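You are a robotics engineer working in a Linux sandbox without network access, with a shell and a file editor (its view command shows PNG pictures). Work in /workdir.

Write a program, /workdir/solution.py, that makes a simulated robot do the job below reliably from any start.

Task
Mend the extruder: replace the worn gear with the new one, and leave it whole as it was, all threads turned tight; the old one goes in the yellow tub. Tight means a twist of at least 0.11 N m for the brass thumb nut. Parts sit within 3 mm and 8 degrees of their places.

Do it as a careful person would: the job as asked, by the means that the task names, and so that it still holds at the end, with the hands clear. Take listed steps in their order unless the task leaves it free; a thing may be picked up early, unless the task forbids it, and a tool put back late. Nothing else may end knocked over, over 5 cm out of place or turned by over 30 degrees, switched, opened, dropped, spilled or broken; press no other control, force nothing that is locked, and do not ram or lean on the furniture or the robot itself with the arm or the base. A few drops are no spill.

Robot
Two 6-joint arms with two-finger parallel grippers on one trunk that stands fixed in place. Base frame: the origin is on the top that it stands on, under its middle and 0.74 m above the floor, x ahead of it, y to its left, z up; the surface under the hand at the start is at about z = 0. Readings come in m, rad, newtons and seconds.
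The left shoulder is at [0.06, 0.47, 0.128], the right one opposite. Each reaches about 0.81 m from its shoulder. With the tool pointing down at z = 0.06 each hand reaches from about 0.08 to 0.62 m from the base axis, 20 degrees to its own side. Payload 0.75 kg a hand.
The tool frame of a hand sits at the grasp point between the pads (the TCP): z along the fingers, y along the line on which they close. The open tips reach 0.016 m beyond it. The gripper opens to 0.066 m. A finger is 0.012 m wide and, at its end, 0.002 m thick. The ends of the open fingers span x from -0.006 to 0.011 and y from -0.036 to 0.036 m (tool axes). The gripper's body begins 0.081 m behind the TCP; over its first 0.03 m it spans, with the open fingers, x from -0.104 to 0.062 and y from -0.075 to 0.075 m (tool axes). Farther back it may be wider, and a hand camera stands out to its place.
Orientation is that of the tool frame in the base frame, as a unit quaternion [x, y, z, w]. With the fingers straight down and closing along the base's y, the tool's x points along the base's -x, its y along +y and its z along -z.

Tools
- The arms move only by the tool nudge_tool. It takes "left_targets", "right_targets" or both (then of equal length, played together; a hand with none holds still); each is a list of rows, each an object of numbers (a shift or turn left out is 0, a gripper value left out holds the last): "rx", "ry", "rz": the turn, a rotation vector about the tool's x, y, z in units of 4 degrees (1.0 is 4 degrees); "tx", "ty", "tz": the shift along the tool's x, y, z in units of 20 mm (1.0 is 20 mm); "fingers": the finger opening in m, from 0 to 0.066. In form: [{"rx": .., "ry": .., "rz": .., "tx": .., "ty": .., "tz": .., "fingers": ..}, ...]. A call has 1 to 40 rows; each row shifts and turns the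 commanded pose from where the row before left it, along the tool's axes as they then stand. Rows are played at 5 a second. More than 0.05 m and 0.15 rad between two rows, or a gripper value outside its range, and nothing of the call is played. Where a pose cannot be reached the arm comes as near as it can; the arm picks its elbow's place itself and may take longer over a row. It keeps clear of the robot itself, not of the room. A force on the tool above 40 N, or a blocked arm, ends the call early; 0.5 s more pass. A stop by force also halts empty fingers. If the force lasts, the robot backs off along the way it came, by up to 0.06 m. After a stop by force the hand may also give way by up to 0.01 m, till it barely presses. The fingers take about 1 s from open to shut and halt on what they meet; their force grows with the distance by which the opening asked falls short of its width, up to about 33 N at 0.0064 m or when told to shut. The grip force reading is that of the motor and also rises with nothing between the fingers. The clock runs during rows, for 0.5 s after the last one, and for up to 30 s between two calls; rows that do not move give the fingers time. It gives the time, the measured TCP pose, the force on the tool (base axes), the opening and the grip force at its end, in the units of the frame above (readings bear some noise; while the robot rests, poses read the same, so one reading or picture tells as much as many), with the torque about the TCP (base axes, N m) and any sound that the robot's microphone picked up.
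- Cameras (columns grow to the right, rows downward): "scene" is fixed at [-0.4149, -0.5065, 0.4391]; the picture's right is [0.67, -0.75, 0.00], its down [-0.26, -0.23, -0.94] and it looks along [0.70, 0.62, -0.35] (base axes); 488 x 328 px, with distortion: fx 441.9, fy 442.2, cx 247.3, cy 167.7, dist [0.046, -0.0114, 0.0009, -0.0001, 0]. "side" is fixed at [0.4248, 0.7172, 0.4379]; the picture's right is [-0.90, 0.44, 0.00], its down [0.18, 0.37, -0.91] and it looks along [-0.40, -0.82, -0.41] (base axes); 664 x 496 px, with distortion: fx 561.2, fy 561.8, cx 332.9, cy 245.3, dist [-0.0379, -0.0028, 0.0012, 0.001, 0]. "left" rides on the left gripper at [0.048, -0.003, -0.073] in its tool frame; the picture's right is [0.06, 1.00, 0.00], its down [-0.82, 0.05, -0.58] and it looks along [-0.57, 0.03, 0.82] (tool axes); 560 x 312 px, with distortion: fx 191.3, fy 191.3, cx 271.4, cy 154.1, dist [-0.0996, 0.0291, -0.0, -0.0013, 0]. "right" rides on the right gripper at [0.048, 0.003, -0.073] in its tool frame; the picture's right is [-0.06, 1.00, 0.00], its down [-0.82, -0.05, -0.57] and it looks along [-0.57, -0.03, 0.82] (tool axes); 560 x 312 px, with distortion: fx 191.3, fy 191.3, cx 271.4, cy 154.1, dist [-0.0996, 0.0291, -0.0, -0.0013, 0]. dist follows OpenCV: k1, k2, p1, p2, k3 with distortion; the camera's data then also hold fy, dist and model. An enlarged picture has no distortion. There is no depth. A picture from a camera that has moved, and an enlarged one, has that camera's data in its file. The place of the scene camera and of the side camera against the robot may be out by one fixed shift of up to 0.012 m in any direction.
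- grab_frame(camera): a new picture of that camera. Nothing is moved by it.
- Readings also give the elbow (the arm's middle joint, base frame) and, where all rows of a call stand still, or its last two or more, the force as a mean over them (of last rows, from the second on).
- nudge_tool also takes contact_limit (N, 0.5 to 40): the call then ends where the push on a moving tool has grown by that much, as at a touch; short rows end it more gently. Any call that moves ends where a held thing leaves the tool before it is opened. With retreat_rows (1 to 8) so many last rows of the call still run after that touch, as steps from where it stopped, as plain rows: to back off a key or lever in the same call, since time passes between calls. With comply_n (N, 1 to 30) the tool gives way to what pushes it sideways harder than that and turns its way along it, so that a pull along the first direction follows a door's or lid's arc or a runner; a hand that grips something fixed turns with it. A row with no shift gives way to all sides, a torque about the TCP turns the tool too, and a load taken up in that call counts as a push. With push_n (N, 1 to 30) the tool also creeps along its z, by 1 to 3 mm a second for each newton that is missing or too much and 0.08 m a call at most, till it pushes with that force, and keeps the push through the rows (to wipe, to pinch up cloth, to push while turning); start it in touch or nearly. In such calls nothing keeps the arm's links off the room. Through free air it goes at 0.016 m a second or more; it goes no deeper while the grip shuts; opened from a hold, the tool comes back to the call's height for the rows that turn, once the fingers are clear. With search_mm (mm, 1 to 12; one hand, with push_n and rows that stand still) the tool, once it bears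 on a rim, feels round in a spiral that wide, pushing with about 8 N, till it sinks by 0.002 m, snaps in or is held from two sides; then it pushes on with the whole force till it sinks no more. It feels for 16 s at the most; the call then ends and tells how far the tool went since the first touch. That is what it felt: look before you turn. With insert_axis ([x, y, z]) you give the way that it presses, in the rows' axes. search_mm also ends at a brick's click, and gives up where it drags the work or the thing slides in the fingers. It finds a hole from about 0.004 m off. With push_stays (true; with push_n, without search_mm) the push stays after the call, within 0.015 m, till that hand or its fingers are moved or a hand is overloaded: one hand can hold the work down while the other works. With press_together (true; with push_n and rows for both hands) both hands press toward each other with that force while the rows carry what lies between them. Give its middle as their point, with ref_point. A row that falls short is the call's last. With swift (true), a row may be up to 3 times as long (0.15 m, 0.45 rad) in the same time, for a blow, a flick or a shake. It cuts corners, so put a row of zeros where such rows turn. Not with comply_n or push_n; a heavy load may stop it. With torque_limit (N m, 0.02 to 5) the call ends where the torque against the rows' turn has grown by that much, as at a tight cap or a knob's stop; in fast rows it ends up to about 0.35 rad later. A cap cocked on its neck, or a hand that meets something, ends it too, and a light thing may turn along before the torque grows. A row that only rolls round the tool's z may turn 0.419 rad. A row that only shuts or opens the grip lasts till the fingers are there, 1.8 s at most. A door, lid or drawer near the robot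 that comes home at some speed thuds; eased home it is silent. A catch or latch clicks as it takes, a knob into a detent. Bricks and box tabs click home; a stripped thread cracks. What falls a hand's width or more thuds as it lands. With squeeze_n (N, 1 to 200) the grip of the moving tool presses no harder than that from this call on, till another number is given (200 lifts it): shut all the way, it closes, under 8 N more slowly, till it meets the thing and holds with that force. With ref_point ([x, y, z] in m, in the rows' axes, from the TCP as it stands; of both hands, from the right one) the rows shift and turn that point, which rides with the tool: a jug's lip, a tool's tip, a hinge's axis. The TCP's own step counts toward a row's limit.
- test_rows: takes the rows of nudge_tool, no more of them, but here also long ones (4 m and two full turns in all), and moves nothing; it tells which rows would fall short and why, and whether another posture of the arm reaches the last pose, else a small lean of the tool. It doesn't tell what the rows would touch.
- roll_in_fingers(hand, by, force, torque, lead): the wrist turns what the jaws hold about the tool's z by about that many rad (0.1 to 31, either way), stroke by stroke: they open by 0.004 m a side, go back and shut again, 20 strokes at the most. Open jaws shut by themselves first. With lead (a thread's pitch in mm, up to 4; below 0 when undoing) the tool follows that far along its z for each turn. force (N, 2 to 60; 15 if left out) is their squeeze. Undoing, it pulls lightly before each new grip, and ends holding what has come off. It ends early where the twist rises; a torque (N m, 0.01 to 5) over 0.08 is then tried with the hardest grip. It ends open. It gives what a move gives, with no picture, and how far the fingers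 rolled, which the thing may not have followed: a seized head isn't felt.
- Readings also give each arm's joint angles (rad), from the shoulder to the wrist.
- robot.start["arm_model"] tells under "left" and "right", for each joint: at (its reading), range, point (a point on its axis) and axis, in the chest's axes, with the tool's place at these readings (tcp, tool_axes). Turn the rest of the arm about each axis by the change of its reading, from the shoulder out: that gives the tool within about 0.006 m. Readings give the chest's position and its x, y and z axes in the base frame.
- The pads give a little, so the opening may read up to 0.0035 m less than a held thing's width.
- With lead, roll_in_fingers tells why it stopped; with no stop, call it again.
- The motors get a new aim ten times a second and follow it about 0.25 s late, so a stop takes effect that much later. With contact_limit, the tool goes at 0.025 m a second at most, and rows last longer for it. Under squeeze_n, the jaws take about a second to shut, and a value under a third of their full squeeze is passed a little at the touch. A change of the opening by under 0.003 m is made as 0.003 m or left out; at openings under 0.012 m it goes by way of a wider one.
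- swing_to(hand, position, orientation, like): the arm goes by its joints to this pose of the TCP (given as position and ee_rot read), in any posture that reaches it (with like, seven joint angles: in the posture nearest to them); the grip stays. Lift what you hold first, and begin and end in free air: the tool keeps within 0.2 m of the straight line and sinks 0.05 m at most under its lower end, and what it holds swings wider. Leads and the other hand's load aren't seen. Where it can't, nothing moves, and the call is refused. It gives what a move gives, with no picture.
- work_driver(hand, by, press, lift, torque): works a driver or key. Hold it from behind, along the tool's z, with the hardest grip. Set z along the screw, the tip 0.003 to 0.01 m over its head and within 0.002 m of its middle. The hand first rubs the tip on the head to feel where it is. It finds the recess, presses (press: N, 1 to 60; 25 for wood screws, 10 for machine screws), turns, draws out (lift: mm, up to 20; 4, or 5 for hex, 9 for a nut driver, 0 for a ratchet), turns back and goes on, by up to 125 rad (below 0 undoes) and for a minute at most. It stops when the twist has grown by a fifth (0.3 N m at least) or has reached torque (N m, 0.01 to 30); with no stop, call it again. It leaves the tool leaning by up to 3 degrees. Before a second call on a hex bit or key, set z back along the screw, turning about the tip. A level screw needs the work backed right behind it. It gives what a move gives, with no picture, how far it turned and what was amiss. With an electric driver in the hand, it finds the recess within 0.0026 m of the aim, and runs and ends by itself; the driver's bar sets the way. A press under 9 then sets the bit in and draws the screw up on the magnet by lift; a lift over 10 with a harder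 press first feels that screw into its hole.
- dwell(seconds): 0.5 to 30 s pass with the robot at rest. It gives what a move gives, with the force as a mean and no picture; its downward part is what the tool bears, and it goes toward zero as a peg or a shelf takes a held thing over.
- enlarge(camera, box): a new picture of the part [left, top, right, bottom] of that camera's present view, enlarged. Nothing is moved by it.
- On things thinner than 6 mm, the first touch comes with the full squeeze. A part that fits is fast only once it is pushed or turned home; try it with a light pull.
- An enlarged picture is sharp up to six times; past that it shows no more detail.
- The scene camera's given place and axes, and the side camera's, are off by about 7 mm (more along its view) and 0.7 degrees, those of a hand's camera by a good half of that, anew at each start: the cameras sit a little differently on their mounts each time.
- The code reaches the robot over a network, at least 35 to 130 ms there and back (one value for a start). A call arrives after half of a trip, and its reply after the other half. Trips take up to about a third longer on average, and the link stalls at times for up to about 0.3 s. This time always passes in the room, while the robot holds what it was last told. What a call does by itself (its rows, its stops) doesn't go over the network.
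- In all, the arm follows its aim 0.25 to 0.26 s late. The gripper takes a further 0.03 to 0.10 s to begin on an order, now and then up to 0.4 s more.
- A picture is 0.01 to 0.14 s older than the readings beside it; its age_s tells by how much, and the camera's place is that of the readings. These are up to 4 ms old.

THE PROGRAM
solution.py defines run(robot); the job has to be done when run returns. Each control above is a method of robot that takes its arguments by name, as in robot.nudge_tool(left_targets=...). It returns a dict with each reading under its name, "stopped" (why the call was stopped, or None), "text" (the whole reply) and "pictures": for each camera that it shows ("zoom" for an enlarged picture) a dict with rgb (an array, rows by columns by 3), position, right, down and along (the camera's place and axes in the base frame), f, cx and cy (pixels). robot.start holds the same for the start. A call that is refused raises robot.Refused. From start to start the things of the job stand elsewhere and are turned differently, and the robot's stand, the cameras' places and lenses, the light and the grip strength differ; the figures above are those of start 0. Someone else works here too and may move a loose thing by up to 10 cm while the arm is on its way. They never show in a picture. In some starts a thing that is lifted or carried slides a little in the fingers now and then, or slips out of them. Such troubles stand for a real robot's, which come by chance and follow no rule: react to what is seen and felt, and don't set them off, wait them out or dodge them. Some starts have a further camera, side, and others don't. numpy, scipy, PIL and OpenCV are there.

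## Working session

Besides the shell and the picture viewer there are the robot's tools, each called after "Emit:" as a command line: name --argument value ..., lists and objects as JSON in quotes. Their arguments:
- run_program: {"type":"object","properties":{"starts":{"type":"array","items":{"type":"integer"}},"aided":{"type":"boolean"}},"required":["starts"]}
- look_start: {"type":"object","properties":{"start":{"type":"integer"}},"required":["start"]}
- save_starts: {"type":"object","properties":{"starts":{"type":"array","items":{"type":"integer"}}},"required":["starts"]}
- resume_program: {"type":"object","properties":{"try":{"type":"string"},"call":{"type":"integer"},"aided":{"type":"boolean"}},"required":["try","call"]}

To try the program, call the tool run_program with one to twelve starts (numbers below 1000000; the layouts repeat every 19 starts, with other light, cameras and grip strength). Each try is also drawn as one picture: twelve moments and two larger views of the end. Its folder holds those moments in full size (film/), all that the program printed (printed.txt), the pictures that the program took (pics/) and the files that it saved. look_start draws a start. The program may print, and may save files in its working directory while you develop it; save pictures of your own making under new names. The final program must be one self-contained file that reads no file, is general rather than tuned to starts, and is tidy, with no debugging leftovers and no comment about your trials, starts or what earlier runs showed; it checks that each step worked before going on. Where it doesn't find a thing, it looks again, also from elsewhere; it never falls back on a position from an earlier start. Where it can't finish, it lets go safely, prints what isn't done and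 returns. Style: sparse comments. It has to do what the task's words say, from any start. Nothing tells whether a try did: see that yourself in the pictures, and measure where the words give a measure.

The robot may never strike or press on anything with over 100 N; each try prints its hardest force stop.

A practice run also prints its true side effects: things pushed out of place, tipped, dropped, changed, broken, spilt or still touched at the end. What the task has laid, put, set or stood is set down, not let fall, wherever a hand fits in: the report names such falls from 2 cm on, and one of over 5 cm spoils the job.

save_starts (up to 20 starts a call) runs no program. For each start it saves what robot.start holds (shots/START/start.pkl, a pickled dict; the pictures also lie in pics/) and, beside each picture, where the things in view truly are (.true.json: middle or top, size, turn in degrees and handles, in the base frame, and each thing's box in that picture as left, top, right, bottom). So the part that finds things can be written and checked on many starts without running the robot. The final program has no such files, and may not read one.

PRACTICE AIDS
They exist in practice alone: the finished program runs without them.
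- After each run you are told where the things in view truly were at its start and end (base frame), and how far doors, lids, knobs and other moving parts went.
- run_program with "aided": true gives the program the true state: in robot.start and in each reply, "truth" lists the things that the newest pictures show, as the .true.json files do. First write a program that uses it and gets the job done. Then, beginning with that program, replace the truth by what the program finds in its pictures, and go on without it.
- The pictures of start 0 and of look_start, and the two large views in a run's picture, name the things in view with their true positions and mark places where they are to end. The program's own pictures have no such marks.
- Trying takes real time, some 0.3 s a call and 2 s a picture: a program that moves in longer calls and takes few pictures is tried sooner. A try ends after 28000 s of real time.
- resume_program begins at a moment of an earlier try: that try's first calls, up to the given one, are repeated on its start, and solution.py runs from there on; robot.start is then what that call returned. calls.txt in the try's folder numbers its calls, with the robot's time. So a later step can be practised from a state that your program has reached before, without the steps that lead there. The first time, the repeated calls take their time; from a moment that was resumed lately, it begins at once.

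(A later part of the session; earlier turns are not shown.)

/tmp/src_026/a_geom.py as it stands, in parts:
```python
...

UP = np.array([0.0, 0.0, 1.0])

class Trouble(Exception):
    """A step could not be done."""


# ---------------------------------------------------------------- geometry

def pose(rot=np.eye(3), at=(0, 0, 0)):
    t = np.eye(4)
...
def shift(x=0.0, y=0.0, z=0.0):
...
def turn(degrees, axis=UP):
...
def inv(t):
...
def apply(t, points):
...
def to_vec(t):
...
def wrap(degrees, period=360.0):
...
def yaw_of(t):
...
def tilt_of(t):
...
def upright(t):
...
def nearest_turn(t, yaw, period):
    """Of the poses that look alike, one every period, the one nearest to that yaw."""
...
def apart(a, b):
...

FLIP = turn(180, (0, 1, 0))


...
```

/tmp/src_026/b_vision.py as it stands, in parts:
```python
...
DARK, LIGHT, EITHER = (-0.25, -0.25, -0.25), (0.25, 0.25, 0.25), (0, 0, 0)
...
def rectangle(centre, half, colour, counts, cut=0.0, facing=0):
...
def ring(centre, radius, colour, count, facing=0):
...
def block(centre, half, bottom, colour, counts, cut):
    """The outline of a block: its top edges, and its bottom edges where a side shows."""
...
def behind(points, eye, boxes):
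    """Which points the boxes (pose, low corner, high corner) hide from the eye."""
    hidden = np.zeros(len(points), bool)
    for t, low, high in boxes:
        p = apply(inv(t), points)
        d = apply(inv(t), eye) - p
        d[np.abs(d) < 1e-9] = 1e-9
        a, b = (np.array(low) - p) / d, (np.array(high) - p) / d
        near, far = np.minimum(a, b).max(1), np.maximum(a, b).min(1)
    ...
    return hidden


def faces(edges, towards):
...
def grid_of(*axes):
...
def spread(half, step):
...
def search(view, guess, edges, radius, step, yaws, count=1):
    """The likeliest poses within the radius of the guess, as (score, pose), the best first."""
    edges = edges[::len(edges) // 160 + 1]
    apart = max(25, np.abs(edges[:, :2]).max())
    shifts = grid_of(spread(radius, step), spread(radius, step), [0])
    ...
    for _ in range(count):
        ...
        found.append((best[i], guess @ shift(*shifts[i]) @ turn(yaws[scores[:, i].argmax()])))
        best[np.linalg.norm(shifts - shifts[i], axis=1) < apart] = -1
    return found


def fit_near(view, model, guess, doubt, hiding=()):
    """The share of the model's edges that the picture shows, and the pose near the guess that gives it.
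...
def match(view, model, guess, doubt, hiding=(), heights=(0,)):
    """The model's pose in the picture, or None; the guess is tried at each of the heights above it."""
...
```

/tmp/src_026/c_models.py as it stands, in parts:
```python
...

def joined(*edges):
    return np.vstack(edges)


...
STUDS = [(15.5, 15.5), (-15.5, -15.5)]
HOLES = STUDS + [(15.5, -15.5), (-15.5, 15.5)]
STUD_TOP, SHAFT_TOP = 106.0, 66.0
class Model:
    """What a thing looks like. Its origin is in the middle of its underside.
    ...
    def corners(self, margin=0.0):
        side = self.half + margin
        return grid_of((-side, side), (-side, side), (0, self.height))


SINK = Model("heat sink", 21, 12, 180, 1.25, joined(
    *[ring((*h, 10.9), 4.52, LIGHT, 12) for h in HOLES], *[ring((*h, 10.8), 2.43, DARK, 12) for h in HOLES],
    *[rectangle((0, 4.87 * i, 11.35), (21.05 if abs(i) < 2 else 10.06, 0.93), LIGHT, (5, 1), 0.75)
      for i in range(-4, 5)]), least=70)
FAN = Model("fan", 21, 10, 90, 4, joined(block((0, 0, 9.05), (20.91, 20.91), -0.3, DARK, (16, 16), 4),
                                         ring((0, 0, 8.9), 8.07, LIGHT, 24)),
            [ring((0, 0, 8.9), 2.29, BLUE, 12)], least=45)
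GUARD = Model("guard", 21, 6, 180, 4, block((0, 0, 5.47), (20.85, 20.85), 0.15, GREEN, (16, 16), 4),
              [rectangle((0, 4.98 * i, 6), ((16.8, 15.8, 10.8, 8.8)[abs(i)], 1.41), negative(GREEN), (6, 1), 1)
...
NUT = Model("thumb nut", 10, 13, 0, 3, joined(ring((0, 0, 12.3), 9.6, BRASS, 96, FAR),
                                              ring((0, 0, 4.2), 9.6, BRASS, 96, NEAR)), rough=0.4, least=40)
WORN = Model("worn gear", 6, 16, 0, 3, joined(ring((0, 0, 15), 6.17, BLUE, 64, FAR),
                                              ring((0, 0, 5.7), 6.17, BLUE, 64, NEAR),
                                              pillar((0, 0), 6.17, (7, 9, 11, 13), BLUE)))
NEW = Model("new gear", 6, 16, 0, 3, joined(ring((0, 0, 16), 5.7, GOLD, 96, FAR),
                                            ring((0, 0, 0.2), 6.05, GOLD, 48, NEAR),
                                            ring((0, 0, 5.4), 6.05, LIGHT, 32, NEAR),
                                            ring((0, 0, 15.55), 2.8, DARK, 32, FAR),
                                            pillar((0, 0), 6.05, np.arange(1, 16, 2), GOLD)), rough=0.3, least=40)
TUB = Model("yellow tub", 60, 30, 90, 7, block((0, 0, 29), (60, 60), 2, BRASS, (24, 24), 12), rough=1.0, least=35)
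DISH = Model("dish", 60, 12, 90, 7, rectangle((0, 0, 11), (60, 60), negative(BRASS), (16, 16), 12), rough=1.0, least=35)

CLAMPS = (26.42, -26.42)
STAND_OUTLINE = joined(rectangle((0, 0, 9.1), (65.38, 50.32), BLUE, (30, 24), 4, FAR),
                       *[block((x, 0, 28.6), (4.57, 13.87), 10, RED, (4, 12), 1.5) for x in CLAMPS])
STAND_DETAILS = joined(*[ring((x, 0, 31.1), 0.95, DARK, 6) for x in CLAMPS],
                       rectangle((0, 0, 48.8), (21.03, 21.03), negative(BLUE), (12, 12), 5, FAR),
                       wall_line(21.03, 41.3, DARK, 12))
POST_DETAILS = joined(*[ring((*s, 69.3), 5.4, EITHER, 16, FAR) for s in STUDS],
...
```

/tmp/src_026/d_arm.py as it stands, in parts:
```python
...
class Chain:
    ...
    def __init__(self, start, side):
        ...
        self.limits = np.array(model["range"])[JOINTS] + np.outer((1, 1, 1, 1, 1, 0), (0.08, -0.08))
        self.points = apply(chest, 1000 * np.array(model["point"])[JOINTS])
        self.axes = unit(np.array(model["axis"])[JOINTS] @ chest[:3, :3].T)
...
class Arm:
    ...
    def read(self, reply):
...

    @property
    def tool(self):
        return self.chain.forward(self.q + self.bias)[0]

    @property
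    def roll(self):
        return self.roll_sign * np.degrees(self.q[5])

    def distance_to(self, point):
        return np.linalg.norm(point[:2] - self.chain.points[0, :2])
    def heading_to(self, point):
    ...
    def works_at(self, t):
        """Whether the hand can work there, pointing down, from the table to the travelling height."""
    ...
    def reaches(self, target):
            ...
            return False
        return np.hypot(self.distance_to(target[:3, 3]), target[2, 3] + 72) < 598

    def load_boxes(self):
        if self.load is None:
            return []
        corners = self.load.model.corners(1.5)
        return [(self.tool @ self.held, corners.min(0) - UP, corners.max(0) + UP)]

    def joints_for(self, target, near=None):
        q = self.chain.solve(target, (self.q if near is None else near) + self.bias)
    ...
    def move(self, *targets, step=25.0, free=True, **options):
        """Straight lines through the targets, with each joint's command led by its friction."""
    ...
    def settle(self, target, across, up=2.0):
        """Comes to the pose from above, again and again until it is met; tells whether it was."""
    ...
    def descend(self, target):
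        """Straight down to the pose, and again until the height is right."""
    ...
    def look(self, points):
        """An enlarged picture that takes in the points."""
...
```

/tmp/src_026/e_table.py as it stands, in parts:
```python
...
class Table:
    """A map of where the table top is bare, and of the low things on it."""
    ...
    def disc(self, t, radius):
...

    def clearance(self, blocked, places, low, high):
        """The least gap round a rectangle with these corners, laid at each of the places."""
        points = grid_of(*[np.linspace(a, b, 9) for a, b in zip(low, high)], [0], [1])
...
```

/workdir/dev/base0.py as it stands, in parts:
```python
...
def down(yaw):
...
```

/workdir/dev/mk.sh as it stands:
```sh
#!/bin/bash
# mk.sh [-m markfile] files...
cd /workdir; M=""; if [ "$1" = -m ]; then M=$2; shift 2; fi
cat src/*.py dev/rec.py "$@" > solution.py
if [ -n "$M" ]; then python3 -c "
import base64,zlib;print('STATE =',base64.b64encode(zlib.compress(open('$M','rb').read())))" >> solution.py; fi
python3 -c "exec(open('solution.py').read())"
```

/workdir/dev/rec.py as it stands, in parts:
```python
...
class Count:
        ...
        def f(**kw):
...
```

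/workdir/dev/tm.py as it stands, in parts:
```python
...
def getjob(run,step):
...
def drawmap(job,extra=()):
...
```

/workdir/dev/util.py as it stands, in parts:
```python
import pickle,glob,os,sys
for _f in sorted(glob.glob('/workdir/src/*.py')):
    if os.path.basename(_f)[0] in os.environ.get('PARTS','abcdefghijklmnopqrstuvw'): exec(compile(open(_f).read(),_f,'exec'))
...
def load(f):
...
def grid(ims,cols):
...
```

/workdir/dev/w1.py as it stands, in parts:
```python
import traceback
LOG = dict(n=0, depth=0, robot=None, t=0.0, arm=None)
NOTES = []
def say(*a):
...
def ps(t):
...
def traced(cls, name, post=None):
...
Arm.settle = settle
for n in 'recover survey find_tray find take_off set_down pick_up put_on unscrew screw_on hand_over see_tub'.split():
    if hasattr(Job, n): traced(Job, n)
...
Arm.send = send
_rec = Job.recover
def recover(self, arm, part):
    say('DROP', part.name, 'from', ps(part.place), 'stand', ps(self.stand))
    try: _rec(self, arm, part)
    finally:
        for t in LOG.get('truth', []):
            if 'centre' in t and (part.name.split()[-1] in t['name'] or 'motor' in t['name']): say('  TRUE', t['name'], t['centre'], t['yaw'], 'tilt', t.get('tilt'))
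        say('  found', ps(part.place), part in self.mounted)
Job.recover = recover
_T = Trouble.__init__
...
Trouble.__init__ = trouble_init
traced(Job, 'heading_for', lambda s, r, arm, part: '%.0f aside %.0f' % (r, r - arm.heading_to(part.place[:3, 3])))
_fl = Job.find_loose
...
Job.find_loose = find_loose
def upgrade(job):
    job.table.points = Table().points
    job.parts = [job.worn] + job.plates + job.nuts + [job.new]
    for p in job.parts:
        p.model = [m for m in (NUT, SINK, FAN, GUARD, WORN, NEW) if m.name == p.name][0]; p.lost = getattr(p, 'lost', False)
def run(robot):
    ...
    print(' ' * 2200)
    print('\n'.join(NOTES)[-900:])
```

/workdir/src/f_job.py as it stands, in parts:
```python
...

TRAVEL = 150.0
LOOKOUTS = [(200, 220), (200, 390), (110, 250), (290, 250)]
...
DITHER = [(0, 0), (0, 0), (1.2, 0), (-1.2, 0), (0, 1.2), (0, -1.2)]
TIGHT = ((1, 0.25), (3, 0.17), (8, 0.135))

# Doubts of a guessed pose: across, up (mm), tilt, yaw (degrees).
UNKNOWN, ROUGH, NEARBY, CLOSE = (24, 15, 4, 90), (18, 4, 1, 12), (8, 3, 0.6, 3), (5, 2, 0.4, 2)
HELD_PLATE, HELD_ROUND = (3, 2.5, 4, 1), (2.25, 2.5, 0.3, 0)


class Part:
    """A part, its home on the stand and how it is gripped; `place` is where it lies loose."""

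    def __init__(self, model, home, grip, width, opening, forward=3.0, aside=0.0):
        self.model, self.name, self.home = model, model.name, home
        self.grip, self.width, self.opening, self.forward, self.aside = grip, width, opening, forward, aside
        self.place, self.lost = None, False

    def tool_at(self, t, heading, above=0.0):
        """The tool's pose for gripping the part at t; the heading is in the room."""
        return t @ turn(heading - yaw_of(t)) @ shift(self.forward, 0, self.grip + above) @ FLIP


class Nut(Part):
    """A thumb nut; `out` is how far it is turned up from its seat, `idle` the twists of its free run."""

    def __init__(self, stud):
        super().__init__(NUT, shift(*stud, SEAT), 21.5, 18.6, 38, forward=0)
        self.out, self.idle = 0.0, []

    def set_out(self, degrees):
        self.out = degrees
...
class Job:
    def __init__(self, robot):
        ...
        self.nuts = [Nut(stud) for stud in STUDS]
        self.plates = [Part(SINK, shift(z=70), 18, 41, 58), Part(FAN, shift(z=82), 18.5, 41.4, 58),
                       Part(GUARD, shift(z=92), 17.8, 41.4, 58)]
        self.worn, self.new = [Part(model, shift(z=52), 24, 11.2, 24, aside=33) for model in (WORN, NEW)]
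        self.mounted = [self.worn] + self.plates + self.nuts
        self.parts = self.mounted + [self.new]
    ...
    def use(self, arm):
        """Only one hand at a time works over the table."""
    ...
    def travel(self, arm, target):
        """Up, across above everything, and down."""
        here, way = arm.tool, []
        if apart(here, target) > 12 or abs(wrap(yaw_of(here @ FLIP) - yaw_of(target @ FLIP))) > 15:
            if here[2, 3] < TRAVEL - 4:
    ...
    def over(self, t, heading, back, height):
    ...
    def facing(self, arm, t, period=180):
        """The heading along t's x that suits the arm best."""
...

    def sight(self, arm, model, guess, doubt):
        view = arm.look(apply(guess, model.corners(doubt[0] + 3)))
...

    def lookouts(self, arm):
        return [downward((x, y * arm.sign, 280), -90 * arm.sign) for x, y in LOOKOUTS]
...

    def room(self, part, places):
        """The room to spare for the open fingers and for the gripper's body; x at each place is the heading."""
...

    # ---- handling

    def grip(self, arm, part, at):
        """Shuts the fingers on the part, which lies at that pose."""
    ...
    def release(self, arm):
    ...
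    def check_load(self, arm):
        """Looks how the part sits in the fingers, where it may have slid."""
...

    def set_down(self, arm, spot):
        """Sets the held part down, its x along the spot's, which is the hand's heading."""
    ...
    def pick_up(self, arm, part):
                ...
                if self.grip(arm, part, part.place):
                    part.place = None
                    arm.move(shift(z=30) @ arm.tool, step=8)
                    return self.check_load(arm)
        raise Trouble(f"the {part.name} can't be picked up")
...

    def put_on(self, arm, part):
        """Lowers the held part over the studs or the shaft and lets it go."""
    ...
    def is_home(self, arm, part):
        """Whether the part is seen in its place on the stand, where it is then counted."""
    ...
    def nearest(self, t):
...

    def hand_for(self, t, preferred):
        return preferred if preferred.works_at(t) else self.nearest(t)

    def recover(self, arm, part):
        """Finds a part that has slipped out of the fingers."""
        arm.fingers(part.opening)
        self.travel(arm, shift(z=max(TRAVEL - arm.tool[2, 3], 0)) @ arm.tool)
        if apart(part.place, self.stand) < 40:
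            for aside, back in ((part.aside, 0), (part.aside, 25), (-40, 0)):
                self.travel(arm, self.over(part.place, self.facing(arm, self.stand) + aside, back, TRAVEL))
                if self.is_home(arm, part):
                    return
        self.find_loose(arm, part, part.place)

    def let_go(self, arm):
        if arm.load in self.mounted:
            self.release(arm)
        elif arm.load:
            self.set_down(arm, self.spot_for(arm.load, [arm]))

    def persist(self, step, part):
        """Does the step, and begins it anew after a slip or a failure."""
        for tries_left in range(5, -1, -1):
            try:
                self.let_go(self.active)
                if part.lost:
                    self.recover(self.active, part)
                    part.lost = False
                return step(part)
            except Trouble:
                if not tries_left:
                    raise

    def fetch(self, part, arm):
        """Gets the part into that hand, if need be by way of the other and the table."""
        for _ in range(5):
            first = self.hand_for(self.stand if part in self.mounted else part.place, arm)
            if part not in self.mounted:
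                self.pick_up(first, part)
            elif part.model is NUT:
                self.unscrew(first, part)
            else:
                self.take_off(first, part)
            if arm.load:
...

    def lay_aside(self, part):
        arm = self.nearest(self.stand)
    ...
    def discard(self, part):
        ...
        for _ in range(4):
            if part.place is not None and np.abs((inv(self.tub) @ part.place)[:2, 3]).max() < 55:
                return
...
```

```bash
cd /workdir && python3 - <<'E'
def sub(p, old, new):
    s=open(p).read(); assert s.count(old)==1,(p,old,s.count(old)); open(p,'w').write(s.replace(old,new))
def between(p, a, b, new):
    s=open(p).read(); i=s.index(a); j=s.index(b,i) if b else len(s); open(p,'w').write(s[:i]+new+s[j:])

p='src/a_geom.py'
sub(p,"UP = np.array([0.0, 0.0, 1.0])","ACROSS, UP = np.eye(3)[1:]")
sub(p,'''FLIP = turn(180, (0, 1, 0))
''','''def gaps_to(boxes, points, steep=1.0):
    """How far the points are from the boxes (pose, low corner, high corner); heights count `steep` times."""
    gaps = np.inf
    for t, low, high in boxes:
        p = apply(inv(t), points)
        gaps = np.minimum(gaps, (np.maximum(low - p, p - high) * (1, 1, steep)).max(-1))
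    return gaps


FLIP = turn(180, ACROSS)
''')
p='src/b_vision.py'
sub(p,'"""Which points the boxes (pose, low corner, high corner) hide from the eye."""','"""Which points the boxes hide from the eye."""')
sub(p,'''    apart = max(25, np.abs(edges[:, :2]).max())''','''    spacing = max(25, np.abs(edges[:, :2]).max())''')
sub(p,"axis=1) < apart] = -1","axis=1) < spacing] = -1")

p='src/c_models.py'
sub(p,'''def joined(*edges):''','''def finger_points(width):
    return np.vstack([grid_of((-2 - 0.36 * d, 3, 8 + 0.2 * d), (s * width / 2, s * (width / 2 + 3 + 0.44 * d)), [16 - d])
                      for d in (5, 17, 30, 45, 60) for s in (1, -1)])


# The gripper's rail, its camera, the camera's line of sight, the bracket and the wrist.
BODY_POINTS = np.vstack([grid_of((-35, -16, 3, 22), spread(75, 15), [-65]),
                         grid_of((35, 48, 62), (-10, 10), [-66]),
                         np.linspace((44, 0, -60), (24, 0, 0), 5),
                         grid_of((-104, -87, -70, -53), (-25, 0, 25), [-81]),
                         grid_of((-45, 45), (-45, 0, 45), (-115, -155, -195))])


def joined(*edges):''')
sub(p,'''        return grid_of((-side, side), (-side, side), (0, self.height))
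''','''        return grid_of((-side, side), (-side, side), (0, self.height))

    def box(self, t, margin=0.0):
        return t, self.corners(margin)[0] - margin * UP, self.corners(margin)[-1] + margin * UP
''')
sub(p,'''GUARD = Model(''','''SINK_BACK = Model("heat sink", 21, 12, 90, 3, joined(rectangle((0, 0, 11.7), (20.8, 20.8), EITHER, (14, 14), 4),
                                                     *[ring((*h, 11.5), 2.4, DARK, 12) for h in HOLES]), least=60)
FAN_BACK = Model("fan", 21, 10, 90, 4, block((0, 0, 9.05), (20.91, 20.91), -0.3, DARK, (16, 16), 4), least=45)
GUARD = Model(''')
sub(p,'''CLAMPS = (26.42, -26.42)
''','''CLAMPS = (26.42, -26.42)
# Its base, the clamps, the motor, the studs, and the lever on either side.
STAND_SOLIDS = [((-65, -50, 0), (65, 50, 12)), ((-31, -14, 0), (31, 14, 31)), ((-21, -21, 0), (21, 21, 70)),
                *[((x - 3, y - 3, 0), (x + 3, y + 3, STUD_TOP)) for x, y in STUDS],
                ((10, -42, 50), (24, 0, 68)), ((-24, 0, 50), (-10, 42, 68))]
''')

p='src/d_arm.py'
sub(p,'''        self.points = apply(chest''','''        self.limits[4, 0] = 0.3
        self.points = apply(chest''')
sub(p,'''    def distance_to(self, point):''','''    @property
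    def lean(self):
        """How far the hand leans forward on the part that it holds."""
        return np.degrees(np.arcsin(self.held[0, 2])) if self.load else 0.0

    def distance_to(self, point):''')
sub(p,'''        return np.hypot(self.distance_to(target[:3, 3]), target[2, 3] + 72) < 598
''','''        wrist = apply(target, (0, 0, -200))
        return np.hypot(self.distance_to(wrist), wrist[2] - 128) < 598
''')
between(p,"    def load_boxes(self):","    def joints_for",'''    def load_boxes(self):
        return [self.load.model.box(self.tool @ self.held, 1.3)] if self.load else []

''')

p='src/e_table.py'
between(p,"\n    def clearance(",None,"")

p='src/f_job.py'
sub(p,'''TIGHT = ((1, 0.25), (3, 0.17), (8, 0.135))
''','''TIGHT = ((1, 0.25), (3, 0.17), (8, 0.135))
PINCH, TIPPING = 13.0, 41.0
TILTS = [turn(a) @ turn(tilt, ACROSS) @ turn(-a)
         for tilt, step in ((0, 360), (22, 60), (45, 45)) for a in range(0, 360, step)]
''')
between(p,"class Part:","class Nut(",'''class Part:
    """A part, its home on the stand and how it is gripped.

    `place` is where it lies loose, and `model` that one of its faces which is up."""

    def __init__(self, faces, home, grip, width, opening, forward=3.0, aside=0.0):
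        self.faces, self.model, self.name, self.home = faces, faces[0], faces[0].name, home
        self.grip, self.width, self.opening, self.forward, self.aside = grip, width, opening, forward, aside
        self.place, self.lost = None, False

    def grasp(self, bearing=0.0, lean=0.0):
        """The tool's pose on the part, leaning forward about the point that the fingers pinch."""
        pinch = shift(z=self.grip - PINCH + 0.05 * abs(lean))
        return turn(bearing) @ pinch @ turn(lean, ACROSS) @ shift(self.forward, 0, PINCH) @ FLIP

    def tool_at(self, t, heading, above=0.0):
        """The tool's pose for gripping the part at t; the heading is in the room."""
        return t @ shift(z=above) @ self.grasp(heading - yaw_of(t))


''')
sub(p,"super().__init__(NUT, shift","super().__init__([NUT], shift")
between(p,"        self.plates = [Part(","        self.mounted = [self.worn]",'''        self.plates = [Part([SINK, SINK_BACK], shift(z=70), 18, 41, 58),
                       Part([FAN, FAN_BACK], shift(z=82), 18.5, 41.4, 58), Part([GUARD], shift(z=92), 17.8, 41.4, 58)]
        self.worn, self.new = [Part([model], shift(z=52), 24, 11.2, 24, aside=33) for model in (WORN, NEW)]
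''')
sub(p,"abs(wrap(yaw_of(here @ FLIP) - yaw_of(target @ FLIP))) > 15:","np.linalg.norm(to_vec(inv(here) @ target)[3:]) > 0.26:")
between(p,"    def sight(","    def lookouts",'''    def sight(self, arm, model, guess, doubt, hiding=()):
        view = arm.look(apply(guess, model.corners(doubt[0] + 3)))
        return match(view, model, guess, doubt, arm.load_boxes() + list(hiding))

    def candidates(self, arm, model, guess, radius, first=()):
        """Likely poses round the guess, from one viewpoint after another."""
        heading = arm.heading_to(guess[:3, 3])
        near = [self.over(guess, heading + aside, back, 250)
                for aside, back in ((0, 100), (0, 20), (0, 170), (60, 70), (-60, 70), (0, -50))]
        yaws = np.arange(0, model.period or 1, 10)
        for viewpoint in list(first) + near + self.lookouts(arm):
            if arm.reaches(viewpoint):
                self.travel(arm, viewpoint)
                view = arm.look(apply(guess, model.corners(radius)))
                found = search(view, upright(guess), model.outline, radius, model.step, yaws, 6)
                yield from (t for score, t in found if score > 0.25)

    def find(self, arm, model, guess, radius, doubt=ROUGH, allowed=lambda t: True, first=()):
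        for t in filter(allowed, self.candidates(arm, model, guess, radius, first)):
            seen = self.sight(arm, model, t, doubt)
            if seen is not None:
                return nearest_turn(seen, yaw_of(guess), model.period)
        raise Trouble(f"the {model.name} is nowhere to be seen")

    def see_loose(self, arm, part, doubt):
        """Updates the place of a loose part; tells whether it was seen."""
        tilted = tilt_of(part.place) > 1
        seen = self.sight(arm, part.model, part.place, (*doubt[:2], 5, 8) if tilted else doubt, self.solids(part))
        if seen is not None:
            part.place = seen if tilted else upright(seen)
        return seen is not None

    def examine(self, arm, part, guess, across):
        """Whether the part is seen near the guess, where a plate may lie tilted or upside down."""
        view, solids = arm.look(apply(guess, part.model.corners(across + 8))), self.solids(part)
        tilts, doubt = (TILTS, (across, 8, 10, 90)) if part.model.period else (TILTS[:1], (across, 8, 1, 0))
        for model in part.faces:
            middle = shift(z=model.height / 2)
            fits = [fit_near(view, model, guess @ middle @ tilt @ inv(middle), doubt, solids) for tilt in tilts]
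            for share, seen in sorted(fits, key=lambda fit: -fit[0]):
                corners = apply(seen, model.corners())
                rests = -10 < min(corners[:, 2].min(), gaps_to(solids, corners).min()) < 10
                if share > 0.8 and rests and gaps_to(solids, corners.mean(0)) > -2:
                    seen = nearest_turn(seen, yaw_of(part.place), model.period)
                    part.model, part.place = model, seen if tilt_of(seen) > 5 else upright(seen)
                    return True
        return False

''')
between(p,"    def room(","    # ---- handling",'''    def solids(self, part):
        """Boxes round the stand, the trays' walls and all parts but this one."""
        boxes = [(self.stand, low, high) for low, high in STAND_SOLIDS]
        boxes += [(tray @ turn(side), (54, -61, 0), (61, 61, model.height))
                  for tray, model in ((self.dish, DISH), (self.tub, TUB)) for side in range(0, 360, 90)]
        return boxes + [other.model.box(self.stand @ other.home if other in self.mounted else other.place)
                        for other in self.parts if other is not part]

    def room(self, part, tools):
        """The room to spare round the open hand at each pose, and that between its body and unknown things."""
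        solids, tall = self.solids(part), self.table.tall()
        fingers, body = [(np.c_[p, np.ones(len(p))] @ np.transpose(tools, (0, 2, 1)))[..., :3]
                         for p in (finger_points(part.opening), BODY_POINTS)]
        gaps = [gaps_to(solids, fingers, 3), self.table.gaps(tall, fingers[:, :6]),
                self.table.gaps(tall, fingers[:, 6:12]), gaps_to(solids, body), body[..., 2]]
        return np.hstack(gaps).min(1) - 7, self.table.gaps(tall, body).min(1) - 7

    def spot_for(self, part, arms, leans=()):
        """A bare place near the stand which these hands reach, the first of them also at these leans."""
        table, arm = self.table, arms[0]
        taken = ~table.bare & table.low | table.box(self.dish, 62) | table.box(self.tub, 62)
        if self.relay is not None and arm is arms[-1]:
            taken |= table.disc(self.relay, 32)
        points = table.points[::3, ::3].reshape(-1, 3)
        points = points[(table.gaps(taken | table.tall(), points) > part.model.half + 8)
                        & (gaps_to(self.solids(part), points) > 1.3 * part.model.half + 5)]
        spots = [(shift(*p) @ turn(arm.heading_to(p) + aside), aside) for p in points
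                 if all(hand.works_at(shift(*p)) for hand in arms) for aside in range(-90, 91, 30)]
        grasps = [part.grasp(0, lean) for lean in {0, 15 * round(arm.lean / 15), *leans}]
        if spots:
            near, far = np.min([self.room(part, [t @ grasp for t, _ in spots]) for grasp in grasps], axis=0)
            cost = [apart(t, self.stand) + 0.3 * abs(aside) for t, aside in spots] - 12 * np.minimum(near, far).clip(max=10)
            for i in np.argsort(cost + 1000 * (far < 0)):
                if near[i] > 0 and far[i] > -30 and all(arm.reaches(spots[i][0] @ grasp) for grasp in grasps):
                    return spots[i][0]
        raise Trouble(f"no free place for the {part.name}")

    def grasp_for(self, part, preferred):
        """The hand and the grasp that best get at the loose part, if possible those used on the stand."""
        usual = self.facing(preferred, self.stand) - yaw_of(self.stand)
        ways = grid_of((0, 15, -15, 30, -30), np.arange(0, 360, part.model.period and part.model.period // 2 or 15))
        ways = ways[ways[:, 1] % 90 == 0] if part.model.period else ways
        grasps = [part.grasp(usual + bearing, lean) for lean, bearing in ways]
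        tools = part.place @ np.array(grasps)
        near, far = self.room(part, tools)
        merit = 2 * near.clip(max=6) + 0.3 * far.clip(max=12) - 0.15 * np.abs(ways[:, 0]) - 10 * tools[:, 2, 2]
        options = []
        for arm in self.arms:
            asides = np.abs(wrap(np.array([yaw_of(t @ FLIP) for t in tools]) - arm.heading_to(part.place[:3, 3])))
            own = merit - 0.04 * asides - 30 * (asides > 125) + 15 * (arm is preferred)
            own[0] += 20 * bool(arm is preferred and part.model.period and near[0] > -3)
            options += [(own[i], arm, i) for i in np.flatnonzero((asides < 160) & (near > -15))]
        for _, arm, i in sorted(options, key=lambda option: -option[0]):
            high = shift(z=max(TRAVEL - tools[i][2, 3], 30)) @ tools[i]
            if arm.distance_to(part.place[:3, 3]) > 160 and arm.reaches(tools[i]) and arm.reaches(high):
                return arm, grasps[i]
        raise Trouble(f"no hand gets at the {part.name}")

''')
sub(p,"""        ways = grid_of((0, 15, -15, 30, -30), np.arange(0, 360, part.model.period and part.model.period // 2 or 15))
        ways = ways[ways[:, 1] % 90 == 0] if part.model.period else ways
""","""        ways = grid_of((0, 15, -15, 30, -30), np.arange(0, 360, 90 if part.model.period else 15))
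""")
between(p,"    def set_down(","    def put_on(",'''    def lower(self, arm, at):
        """Brings the held part to rest at that pose and lets it go."""
        rest = at @ inv(arm.held)
        arm.move(shift(z=12) @ rest, step=12)
        arm.move(shift(z=-3) @ rest, step=3, free=False)
        return self.release(arm)

    def set_down(self, arm, spot):
        """Sets the held part down; the spot's x is the hand's heading."""
        part = arm.load
        self.travel(arm, shift(z=TRAVEL - part.grip - spot[2, 3]) @ spot @ part.grasp(0, 15 * round(arm.lean / 15)))
        self.check_load(arm)
        part.place = upright(self.lower(arm, spot @ turn(yaw_of(arm.tool @ arm.held) - yaw_of(spot))))
        arm.move(shift(z=30) @ arm.tool, step=8)
        self.see_loose(arm, part, NEARBY)

    def pick_up(self, arm, part, grasp):
        """Takes a part that lies loose."""
        self.use(arm)
        arm.fingers(part.opening)
        tool = lambda above: part.place @ shift(z=above) @ grasp
        top = part.model.height
        self.travel(arm, tool(top + 6) @ shift(z=-55))
        if self.see_loose(arm, part, ROUGH):
            arm.move(tool(top + 6), step=10)
            if self.see_loose(arm, part, NEARBY):
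                arm.settle(tool(top + 2), 1.2)
                arm.descend(tool(0))
                if self.grip(arm, part, part.place):
                    arm.move(shift(z=30) @ arm.tool, step=8)
                    return self.check_load(arm)
        part.lost = True
        raise Trouble(f"the {part.name} can't be picked up")

    def turn_over(self, arm):
        """Tips the held plate onto its edge, takes a new grip, and tips it on to its other face."""
        part, half, middle = arm.load, arm.load.model.half, arm.load.model.height / 2
        spot = self.spot_for(part, [arm], (TIPPING, TIPPING - 90))
        self.set_down(arm, spot)
        part.place = nearest_turn(part.place, yaw_of(spot), 90)
        self.pick_up(arm, part, part.grasp(0, TIPPING))
        flat, part.lost = part.place, True
        standing = self.lower(arm, flat @ shift(z=half) @ turn(-90, ACROSS) @ shift(z=-middle))
        centre = apply(standing, (0, 0, middle))
        arm.settle(shift(*centre[:2], centre[2] - middle - 3) @ turn(yaw_of(flat)) @ part.grasp(0, TIPPING), 1.5)

''')
E
sed -n '/def turn_over/,/def put_on/p' src/f_job.py
```

```text
    def turn_over(self, arm):
        """Tips the held plate onto its edge, takes a new grip, and tips it on to its other face."""
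        part, half, middle = arm.load, arm.load.model.half, arm.load.model.height / 2
        spot = self.spot_for(part, [arm], (TIPPING, TIPPING - 90))
        self.set_down(arm, spot)
        part.place = nearest_turn(part.place, yaw_of(spot), 90)
        self.pick_up(arm, part, part.grasp(0, TIPPING))
        flat, part.lost = part.place, True
        standing = self.lower(arm, flat @ shift(z=half) @ turn(-90, ACROSS) @ shift(z=-middle))
        centre = apply(standing, (0, 0, middle))
        arm.settle(shift(*centre[:2], centre[2] - middle - 3) @ turn(yaw_of(flat)) @ part.grasp(0, TIPPING), 1.5)

    def put_on(self, arm, part):
```

```bash
cd /workdir && cat > dev/ed.py <<'E'
def sub(p, old, new):
    s=open(p).read(); assert s.count(old)==1,(p,old,s.count(old)); open(p,'w').write(s.replace(old,new))
def between(p, a, b, new):
    s=open(p).read(); i=s.index(a); j=s.index(b,i) if b else len(s); open(p,'w').write(s[:i]+new+s[j:])
A,B,C,D,T,F=['/workdir/src/'+n for n in 'a_geom.py b_vision.py c_models.py d_arm.py e_table.py f_job.py'.split()]
E
python3 - <<'E'
exec(open('/workdir/dev/ed.py').read())
between(C,"def finger_points(","def joined(",'''def hand_points(width):
    """Points round the open fingertips, and round the rest of the hand and its camera's line of sight."""
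    fingers = [grid_of((-2 - 0.36 * d, 3, 8 + 0.2 * d), (s * width / 2, s * (width / 2 + 3 + 0.44 * d)), [16 - d])
               for d in (5, 17, 30, 45, 60) for s in (1, -1)]
    rail, bracket = grid_of((-35, -16, 3, 22), spread(75, 15), [-65]), grid_of((-104, -87, -70, -53), (-25, 0, 25), [-81])
    camera, sight = grid_of((35, 48, 62), (-10, 10), [-66]), np.linspace((44, 0, -60), (28, 0, -20), 4)
    wrist = grid_of((-45, 45), (-45, 0, 45), (-115, -155, -195))
    return np.vstack(fingers[:4]), np.vstack(fingers[4:] + [rail, bracket, camera, sight, wrist])


''')
sub(D,'''        """How far the hand leans forward on the part that it holds."""
        return np.degrees(np.arcsin(self.held[0, 2])) if self.load else 0.0
''','''        """How far the hand leans forward on the part that it holds, in steps of 15 degrees."""
        return 15 * round(np.degrees(np.arcsin(self.held[0, 2])) / 15) if self.load else 0
''')
between(F,"        fingers, body = [(np.c_","    def spot_for",'''        tips, body = [(np.c_[points, np.ones(len(points))] @ np.transpose(tools, (0, 2, 1)))[..., :3]
                      for points in hand_points(part.opening)]
        gaps = [gaps_to(solids, tips, 3), self.table.gaps(tall, tips), gaps_to(solids, body), body[..., 2]]
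        return np.hstack(gaps).min(1) - 7, self.table.gaps(tall, body).min(1) - 7

    def gets_at(self, arm, tool):
        """Whether the hand reaches the pose, and those from which it comes to it."""
        return all(arm.reaches(shift(z=up) @ t) for t in (tool, tool @ shift(z=-STANDOFF - 15))
                   for up in (0, max(TRAVEL - t[2, 3], 0)))

''')
sub(F,"{0, 15 * round(arm.lean / 15), *leans}","{0, arm.lean, *leans}")
sub(F,"part.grasp(0, 15 * round(arm.lean / 15))","part.grasp(0, arm.lean)")
sub(F,"all(arm.reaches(spots[i][0] @ grasp) for grasp in grasps)","all(self.gets_at(arm, spots[i][0] @ grasp) for grasp in grasps)")
sub(F,'''            high = shift(z=max(TRAVEL - tools[i][2, 3], 30)) @ tools[i]
            if arm.distance_to(part.place[:3, 3]) > 160 and arm.reaches(tools[i]) and arm.reaches(high):
''','''            if arm.distance_to(part.place[:3, 3]) > 160 and self.gets_at(arm, tools[i]):
''')
sub(F,"shift(z=-55))","shift(z=-STANDOFF))")
sub(F,"TRAVEL = 150.0","TRAVEL, STANDOFF = 150.0, 55.0")
between(F,"        flat, part.lost = part.place, True","    def put_on(",'''        flat = part.place
        standing = flat @ shift(z=half) @ turn(-90, ACROSS) @ shift(z=-middle)
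        self.lower(arm, standing)
        anew = flat @ shift(z=half - 9) @ part.grasp(0, TIPPING)
        arm.move(shift(z=5) @ anew, step=10)
        arm.settle(anew, 1.5)
        if self.grip(arm, part, standing):
            arm.move(shift(z=20) @ arm.tool, step=8)
            self.lower(arm, flat @ shift(z=2 * middle) @ FLIP)
        self.recover(arm, part)

''')
sub(F,'''        part.place = None
        return True
''','''        part.model = part.faces[0]
        return True
''')
sub(F,'''        part.model = part.faces[0]
        return True
''','''        return True
''')
between(F,"    def hand_for(","    def lay_aside(",'''    def recover(self, arm, part):
        """Finds a part that isn't where it should be: on the stand, then in ever wider circles."""
        last, part.lost = part.place, False
        arm.fingers(part.opening)
        self.travel(arm, shift(z=max(TRAVEL - arm.tool[2, 3], 0)) @ arm.tool)
        if apart(last, self.stand) < 45:
            for aside, back in ((part.aside, 0), (part.aside, 25), (-40, 0)):
                self.travel(arm, self.over(self.stand @ part.home, self.facing(arm, self.stand) + aside, back, TRAVEL + 15))
                if self.is_home(arm, part) or self.examine(arm, part, self.stand @ shift(z=part.home[2, 3] + 6), 18):
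                    return
        for radius in (130, 250):
            for hand in sorted(self.arms, key=lambda hand: hand is not arm):
                self.use(hand)
                solids, tall = self.solids(part), self.table.tall()
                for t in self.candidates(hand, part.faces[-1], shift(*last[:2, 3], 5), radius):
                    free = gaps_to(solids, t[:3, 3] + 10 * UP * (apart(t, self.stand) < 85)) > -2
                    if free and self.table.gaps(tall, t[:3, 3]) > -10 and self.examine(hand, part, t, 9):
                        return
        raise Lost(f"the {part.name} is nowhere to be seen")

    def let_go(self, arm):
        if arm.load in self.mounted:
            self.release(arm)
        elif arm.load:
            self.set_down(arm, self.spot_for(arm.load, [arm]))

    def persist(self, step, part):
        """Does the step, and begins it anew after a slip or a failure."""
        for tries_left in range(7, -1, -1):
            try:
                self.let_go(self.active)
                if part.lost:
                    self.recover(self.active, part)
                return step(part)
            except Trouble as trouble:
                if isinstance(trouble, Lost) or not tries_left:
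                    raise

    def fetch(self, part, arm):
        """Gets the part squarely into that hand, if need be by way of the other and the table."""
        for _ in range(6):
            if part in self.mounted:
                first = arm if arm.works_at(self.stand) else self.nearest(self.stand)
                (self.unscrew if part.model is NUT else self.take_off)(first, part)
            else:
                first, grasp = self.grasp_for(part, arm)
                self.pick_up(first, part, grasp)
            if part.model is not part.faces[0]:
                self.turn_over(first)
            elif first is not arm or first.lean:
                self.set_down(first, self.spot_for(part, [first, arm]))
            else:
                return
        raise Trouble(f"the {part.name} is out of reach")

''')
sub(F,"if part.place is not None and np.abs(","if part not in self.mounted and np.abs(")
sub(A,'''    """A step could not be done."""
''','''    """A step could not be done."""


class Lost(Trouble):
    """A part was sought in vain."""
''')
sub(F,"        last, part.lost = part.place, False\n","        last = part.place\n")
sub(F,'''                    self.recover(self.active, part)
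                return step''','''                    self.recover(self.active, part)
                    part.lost = False
                return step''')
E
cat src/*.py > /tmp/s.py; python3 -m pyflakes /tmp/s.py 2>&1 | head; python3 -c "exec(open('/tmp/s.py').read())"; cat dev/cap.py; ls runs/024_start55 | grep mark; sed -n '/def is_home/,/# ---- nuts/p' src/f_job.py
```

```text
python3.13: No module named pyflakes
__name__='cap'
exec(open('/workdir/dev/tm.py').read().split("if __name__")[0])
ims=[]
for run in sorted(glob.glob('/workdir/runs/02[13]_*')):
    run=os.path.basename(run); job=getjob(run,1); arm=job.nearest(job.stand); out=[]; t0=time.time()
    if job.relay is not None: job.relay=None; job.relay=job.spot_for(job.new,job.arms)
    extra=[Part(FAN,np.eye(4),18,41,58) for i in range(2)]; job.parts+=extra
    try:
        for p in job.nuts+job.plates+extra:
            t=job.spot_for(p,[arm]); f,b=job.room(p,[t]); p.place=t
            out.append('%d/%d/%d/%d'%(apart(t,job.stand),f[0],b[0],wrap(yaw_of(t)-arm.heading_to(t[:3,3]))))
    except Trouble: pass
    hs=[int(wrap(job.heading_for(arm,p)-yaw_of(p.place))) for p in job.nuts+job.plates if p.place is not None]
    l=job.arms[0]; hs.append(int(wrap(job.heading_for(l,job.new)-l.heading_to(job.new.place[:3,3]))))
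    print(run,int(run[9:])%19,' '.join(out),hs,'%.1fs'%(time.time()-t0),flush=True)
    if int(run[9:]) in (46,65,57,63): ims.append(drawmap(job))
cv2.imwrite('/workdir/pics/m.png',grid(ims,2))
mark_0_2.bin
mark_10_377.bin
mark_11_420.bin
mark_12_544.bin
mark_1_49.bin
mark_2_106.bin
mark_3_172.bin
mark_4_196.bin
mark_5_216.bin
mark_6_235.bin
mark_7_263.bin
mark_8_298.bin
mark_9_339.bin
    def is_home(self, arm, part):
        """Whether the part is seen in its place on the stand, where it is then counted."""
        others = [other for other in self.mounted if other is not part]
        self.mounted = others + [part]
        self.see_stand(arm)
        home = self.stand @ part.home
        seen = self.sight(arm, part.model, home, NEARBY)
        if seen is None or apart(seen, home) > 3 or abs(seen[2, 3] - home[2, 3]) > 5:
            self.mounted = others
            return False
        return True

    # ---- nuts
```

```bash
cd /workdir && python3 - <<'E'
exec(open('/workdir/dev/ed.py').read())
sub(F,"        last = part.place\n","        last, part.model = part.place, part.faces[0]\n")
E
cat > dev/cap.py <<'E'
__name__='cap'
exec(open('/workdir/dev/tm.py').read().split("if __name__")[0])
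seen=set(); ims=[]
for run in sorted(glob.glob('/workdir/runs/02[134]_*'))[::-1]:
    if int(run.split('start')[1])%19 in seen: continue
    seen.add(int(run.split('start')[1])%19)
    run=os.path.basename(run); job=getjob(run,1); arm=job.nearest(job.stand); out=[]; t0=time.time()
    for a in job.arms: a.chain.limits[4,0]=0.3
    for p in job.parts: p.faces=[p.model]
    if job.relay is not None: job.relay=None; job.relay=job.spot_for(job.new,job.arms)
    gs=[]
    try:
        for p in job.nuts+job.plates[::-1]:
            job.mounted.remove(p); t=job.spot_for(p,[arm]); f,b=job.room(p,[t@p.grasp()]); p.place=t@turn(job.facing(arm,job.stand)-yaw_of(job.stand))
            out.append('%d/%d/%d/%d'%(apart(t,job.stand),f[0],b[0],wrap(yaw_of(t)-arm.heading_to(t[:3,3]))))
            a,g=job.grasp_for(p,arm); gs.append('%s%d/%d'%('' if a is arm else '!',wrap(yaw_of(p.place@g@FLIP)-yaw_of(t)),tilt_of(g@FLIP)))
    except Trouble as e: out.append(str(e))
    a,g=job.grasp_for(job.new,arm); gs.append('%s%d/%d'%(a.side[0],wrap(yaw_of(job.new.place@g@FLIP)-a.heading_to(job.new.place[:3,3])),tilt_of(g@FLIP)))
    t1=time.time(); ex=[]
    for a in job.arms:
        try: t=job.spot_for(job.plates[0],[a],(41,-49)); ex.append(t); gs.append('T%s%d/%d'%(a.side[0],apart(t,job.stand),wrap(yaw_of(t)-a.heading_to(t[:3,3]))))
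        except Trouble: gs.append('T-')
    print(run[9:],arm.side[0],' '.join(out),'|',' '.join(gs),'%.0f %.0fs'%(t1-t0,time.time()-t1),flush=True)
    ims.append(drawmap(job,ex))
cv2.imwrite('/workdir/pics/m.png',grid(ims[:4],2))
E
timeout 570 python3 dev/cap.py
```

```text
74 r 101/12/29/30 113/15/38/0 145/11/14/-90 154/13/14/-90 165/8/21/30 | -15/0 0/0 0/0 0/0 0/0 l-6/0 Tl159/-60 Tr292/-30 5 6s
73 l 118/13/40/0 108/10/10/-60 123/9/18/30 157/10/17/0 160/10/55/30 | 0/0 0/0 0/0 0/0 0/0 l5/0 Tl175/60 Tr280/-30 7 5s
72 l 100/12/14/0 116/12/28/0 119/12/21/0 127/13/13/0 148/9/43/0 | 0/0 0/0 0/0 0/0 0/0 l1/0 Tl209/-60 Tr306/-60 8 6s
71 l 104/12/68/30 106/10/29/0 128/12/18/0 136/11/10/0 110/8/38/60 | 0/0 0/0 0/0 0/0 0/0 l2/0 Tl287/90 Tr181/-60 7 5s
70 l 97/12/34/30 111/12/51/0 117/12/13/-30 140/18/68/0 123/10/43/-59 | 0/0 0/0 0/0 0/0 0/0 l-4/0 Tl312/-60 Tr195/-60 6 6s
69 r 109/12/62/0 109/11/38/-30 116/19/10/0 116/14/30/30 126/13/60/0 | 0/0 15/0 0/0 0/0 0/0 l1/0 Tl205/60 Tr172/60 6 7s
68 r 113/12/48/0 120/11/48/0 130/11/18/0 113/10/52/-30 125/11/13/-90 | 0/0 0/0 0/0 0/0 0/0 l1/0 Tl139/60 Tr175/-30 5 7s
67 l 103/9/38/0 108/12/93/0 107/10/17/30 115/10/19/30 115/13/68/-30 | 0/0 0/0 0/0 0/0 0/0 l6/0 Tl141/-30 Tr152/60 8 7s
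65 r 109/16/13/0 137/12/38/0 124/13/17/60 170/25/18/-30 85/1/14/30 | 0/0 0/0 0/0 0/0 0/0 l6/0 Tl221/-90 Tr189/-30 4 5s
63 l 118/11/23/0 123/11/8/0 171/14/18/-90 171/11/14/90 100/3/14/90 | 0/0 15/0 0/0 0/0 0/0 l-2/0 Tl236/-30 Tr157/-60 8 7s
60 r 105/9/96/0 112/12/117/30 129/9/33/0 128/9/62/30 158/11/124/0 | 0/0 0/0 0/0 0/0 0/0 l0/0 Tl179/90 Tr184/30 6 7s
66 l 110/10/34/-30 148/12/13/-90 201/11/25/60 225/14/10/-90 264/9/34/30 | 0/0 90/0 0/0 0/0 0/0 l-6/0 Tl300/-60 Tr242/-30 5 5s
64 l 117/12/13/0 107/11/78/0 118/10/8/0 125/8/18/0 108/7/80/30 | 0/0 0/0 0/0 0/0 0/0 l-7/0 Tl287/90 Tr224/-30 8 7s
62 r 101/11/23/30 114/10/17/-30 137/12/36/0 163/17/17/0 109/3/38/30 | -15/0 45/0 0/0 0/0 0/0 r4/30 Tl298/-60 Tr293/-60 6 6s
61 r 118/15/24/0 121/9/24/0 126/12/13/30 150/11/43/0 104/7/13/90 | 0/0 0/0 0/0 0/0 0/0 l6/0 Tl149/-60 Tr335/-30 6 7s
59 r 99/11/23/30 110/14/69/0 120/17/18/0 127/9/10/-60 159/10/10/0 | 0/0 0/0 0/0 0/0 0/0 l3/0 Tl330/-30 Tr170/90 6 7s
58 r 100/10/125/0 100/12/53/-30 118/9/143/0 129/11/110/0 117/11/21/-60 | 0/0 0/0 0/0 0/0 0/0 l2/0 Tl158/-90 Tr144/60 7 8s
57 r 110/10/8/0 118/9/21/-90 172/9/18/-60 104/5/18/90 242/10/17/30 | 0/0 104/0 0/0 0/0 0/0 l-3/0 Tl153/30 Tr289/-60 4 5s
56 l 113/13/48/0 113/11/18/0 124/11/35/-30 128/9/29/60 175/9/47/-30 | 0/0 0/0 0/0 0/0 0/0 l-6/0 Tl301/-90 Tr310/-30 6 6s
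```

```bash
cd /workdir && python3 - <<'E'
exec(open('/workdir/dev/ed.py').read())
sub(F,"15 * (arm is preferred)","15 * (arm is preferred and arm.works_at(part.place))")
W='/workdir/dev/w1.py'
sub(W,"LOG = dict(n=0,","LOG = dict(fits=[], n=0,")
sub(W,"screw_on hand_over see_tub","screw_on turn_over see_tub")
between(W,"traced(Job, 'heading_for'","def upgrade",'''traced(Job, 'grasp_for', lambda s, r, part, pref: '%s aside %.0f lean %.0f room %s' % (r[0].side, wrap(yaw_of(part.place @ r[1] @ FLIP) - r[0].heading_to(part.place[:3, 3])), np.degrees(np.arcsin(inv(r[1])[0, 2])), np.ravel(s.room(part, [part.place @ r[1]]))))
def trs(name):
    return [t for t in LOG.get('truth', []) if 'centre' in t and t['name'] == {'guard': 'fan guard', 'fan': 'cooling fan', 'thumb nut': 'brass thumb nut', 'motor': 'extruder motor'}.get(name, name)]
def rel(name):
    s = (trs('motor') or [LOG.get('motor')])[0]; LOG['motor'] = s
    return ' '.join('%s t%s' % (apply(inv(shift(*1000 * np.array(s['centre'][:2])) @ turn(s['yaw'])), 1000 * np.array(t['centre'])).round(), t.get('tilt')) for t in trs(name)) if s else ''
def mine(job, part):
    s = LOG.get('motor'); S = nearest_turn(upright(job.stand), s['yaw'] if s else 0, 180); S[2, 3] = job.stand[2, 3]
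    return '%s t%.0f%s' % (apply(inv(S) @ part.place, (0, 0, part.model.height / 2)).round(), tilt_of(part.place), '' if part.model is part.faces[0] else ' BACK')
_ex = Job.examine
def examine(self, arm, part, guess, across):
    LOG['fits'] = []; r = _ex(self, arm, part, guess, across); fits = [f[0] for f in LOG['fits']]; n = len(TILTS) if part.model.period else 1
    best = [max(fits[i:i + n], key=lambda f: f[0]) for i in range(0, len(fits), n)]
    pickle.dump(dict(guess=guess, across=across, solids=self.solids(part), name=part.name, stand=self.stand, ok=r, fits=fits), open('e%03d.pkl' % LOG['n'], 'wb'))
    say('p%03d' % LOG['n'], 'examine', ps(guess), r, ' | '.join('%.2f %s' % (s, ps(t)) for s, t in best))
    return r
Job.examine = examine
_low = Job.lower
def lower(self, arm, at):
    name = arm.load.name; r = _low(self, arm, at); say('lower', ps(at), '->', ps(r), 'true', rel(name)); return r
Job.lower = lower
''')
between(W,"_rec = Job.recover","Job.recover = recover",'''_rec = Job.recover
def recover(self, arm, part):
    n = LOG['n']; src = mine(self, part); ok = 'LOST'
    try: _rec(self, arm, part); ok = 'home' if part in self.mounted else mine(self, part)
    finally: say('DROP', part.name[:5], 'p%d-%d' % (n + 1, LOG['n']), 'true', rel(part.name), 'found', ok)
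''')
sub(W,"p.model = [m for m in (NUT, SINK, FAN, GUARD, WORN, NEW) if m.name == p.name][0];","back = p.model is not getattr(p, 'faces', [p.model])[0]; p.faces = [m for m in (NUT, SINK, SINK_BACK, FAN, FAN_BACK, GUARD, WORN, NEW) if m.name == p.name]; p.model = p.faces[int(back)];")
sub(W,"    job.table.points = Table().points\n","    job.table.points = Table().points\n    for a in job.arms: a.chain.limits[4, 0] = 0.3\n")
sub(W,"print('\\n'.join(NOTES)[-900:])","print('\\n'.join(' '.join(n.split()[2:]) for n in NOTES)[-1400:])")
E
cat > dev/drop2.py <<'E'

def inject(job, arm):
    part = arm.load; rng = LOG['rng']
    low = rng.random() < 0.25
    r, a = (rng.uniform(2, 12) if low else rng.uniform(8, 75)), rng.uniform(0, 6.3)
    t = part.tool_at(job.stand @ shift(r * np.cos(a), r * np.sin(a), 0), job.facing(arm, job.stand) + rng.uniform(-1, 1) * (12 if low else r / 3), STUD_TOP + 8 if low else TRAVEL - part.grip)
    if not arm.reaches(shift(z=20) @ t): return
    job.travel(arm, t)
    at = arm.tool @ arm.held; arm.load = None; arm.fingers(46); arm.fingers(58)
    part.place, part.lost = upright(at), True
    raise Trouble('inj %s' % ('low' if low else int(r)))
_to, _po = Job.take_off, Job.put_on
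def take_off(self, arm, part):
    _to(self, arm, part)
    if part.model.period and ('off', part.name) not in self.injected:
        self.injected.add(('off', part.name)); inject(self, arm)
def put_on(self, arm, part):
    if part.model.period and ('on', part.name) not in self.injected:
        self.injected.add(('on', part.name)); inject(self, arm)
    _po(self, arm, part)
Job.take_off, Job.put_on = take_off, put_on
_steps = Job.steps
Job.steps = lambda self: _steps(self)[:6] + _steps(self)[8:11]
_run = run
def run(robot):
    LOG['rng'] = np.random.default_rng(int(abs(robot.start['left_position'][0]) * 1e6 + abs(robot.start['right_force'][0]) * 100))
    Job.injected = set()
    _run(robot)
E
dev/mk.sh dev/w1.py dev/drop2.py
```

```text
(no output)
```

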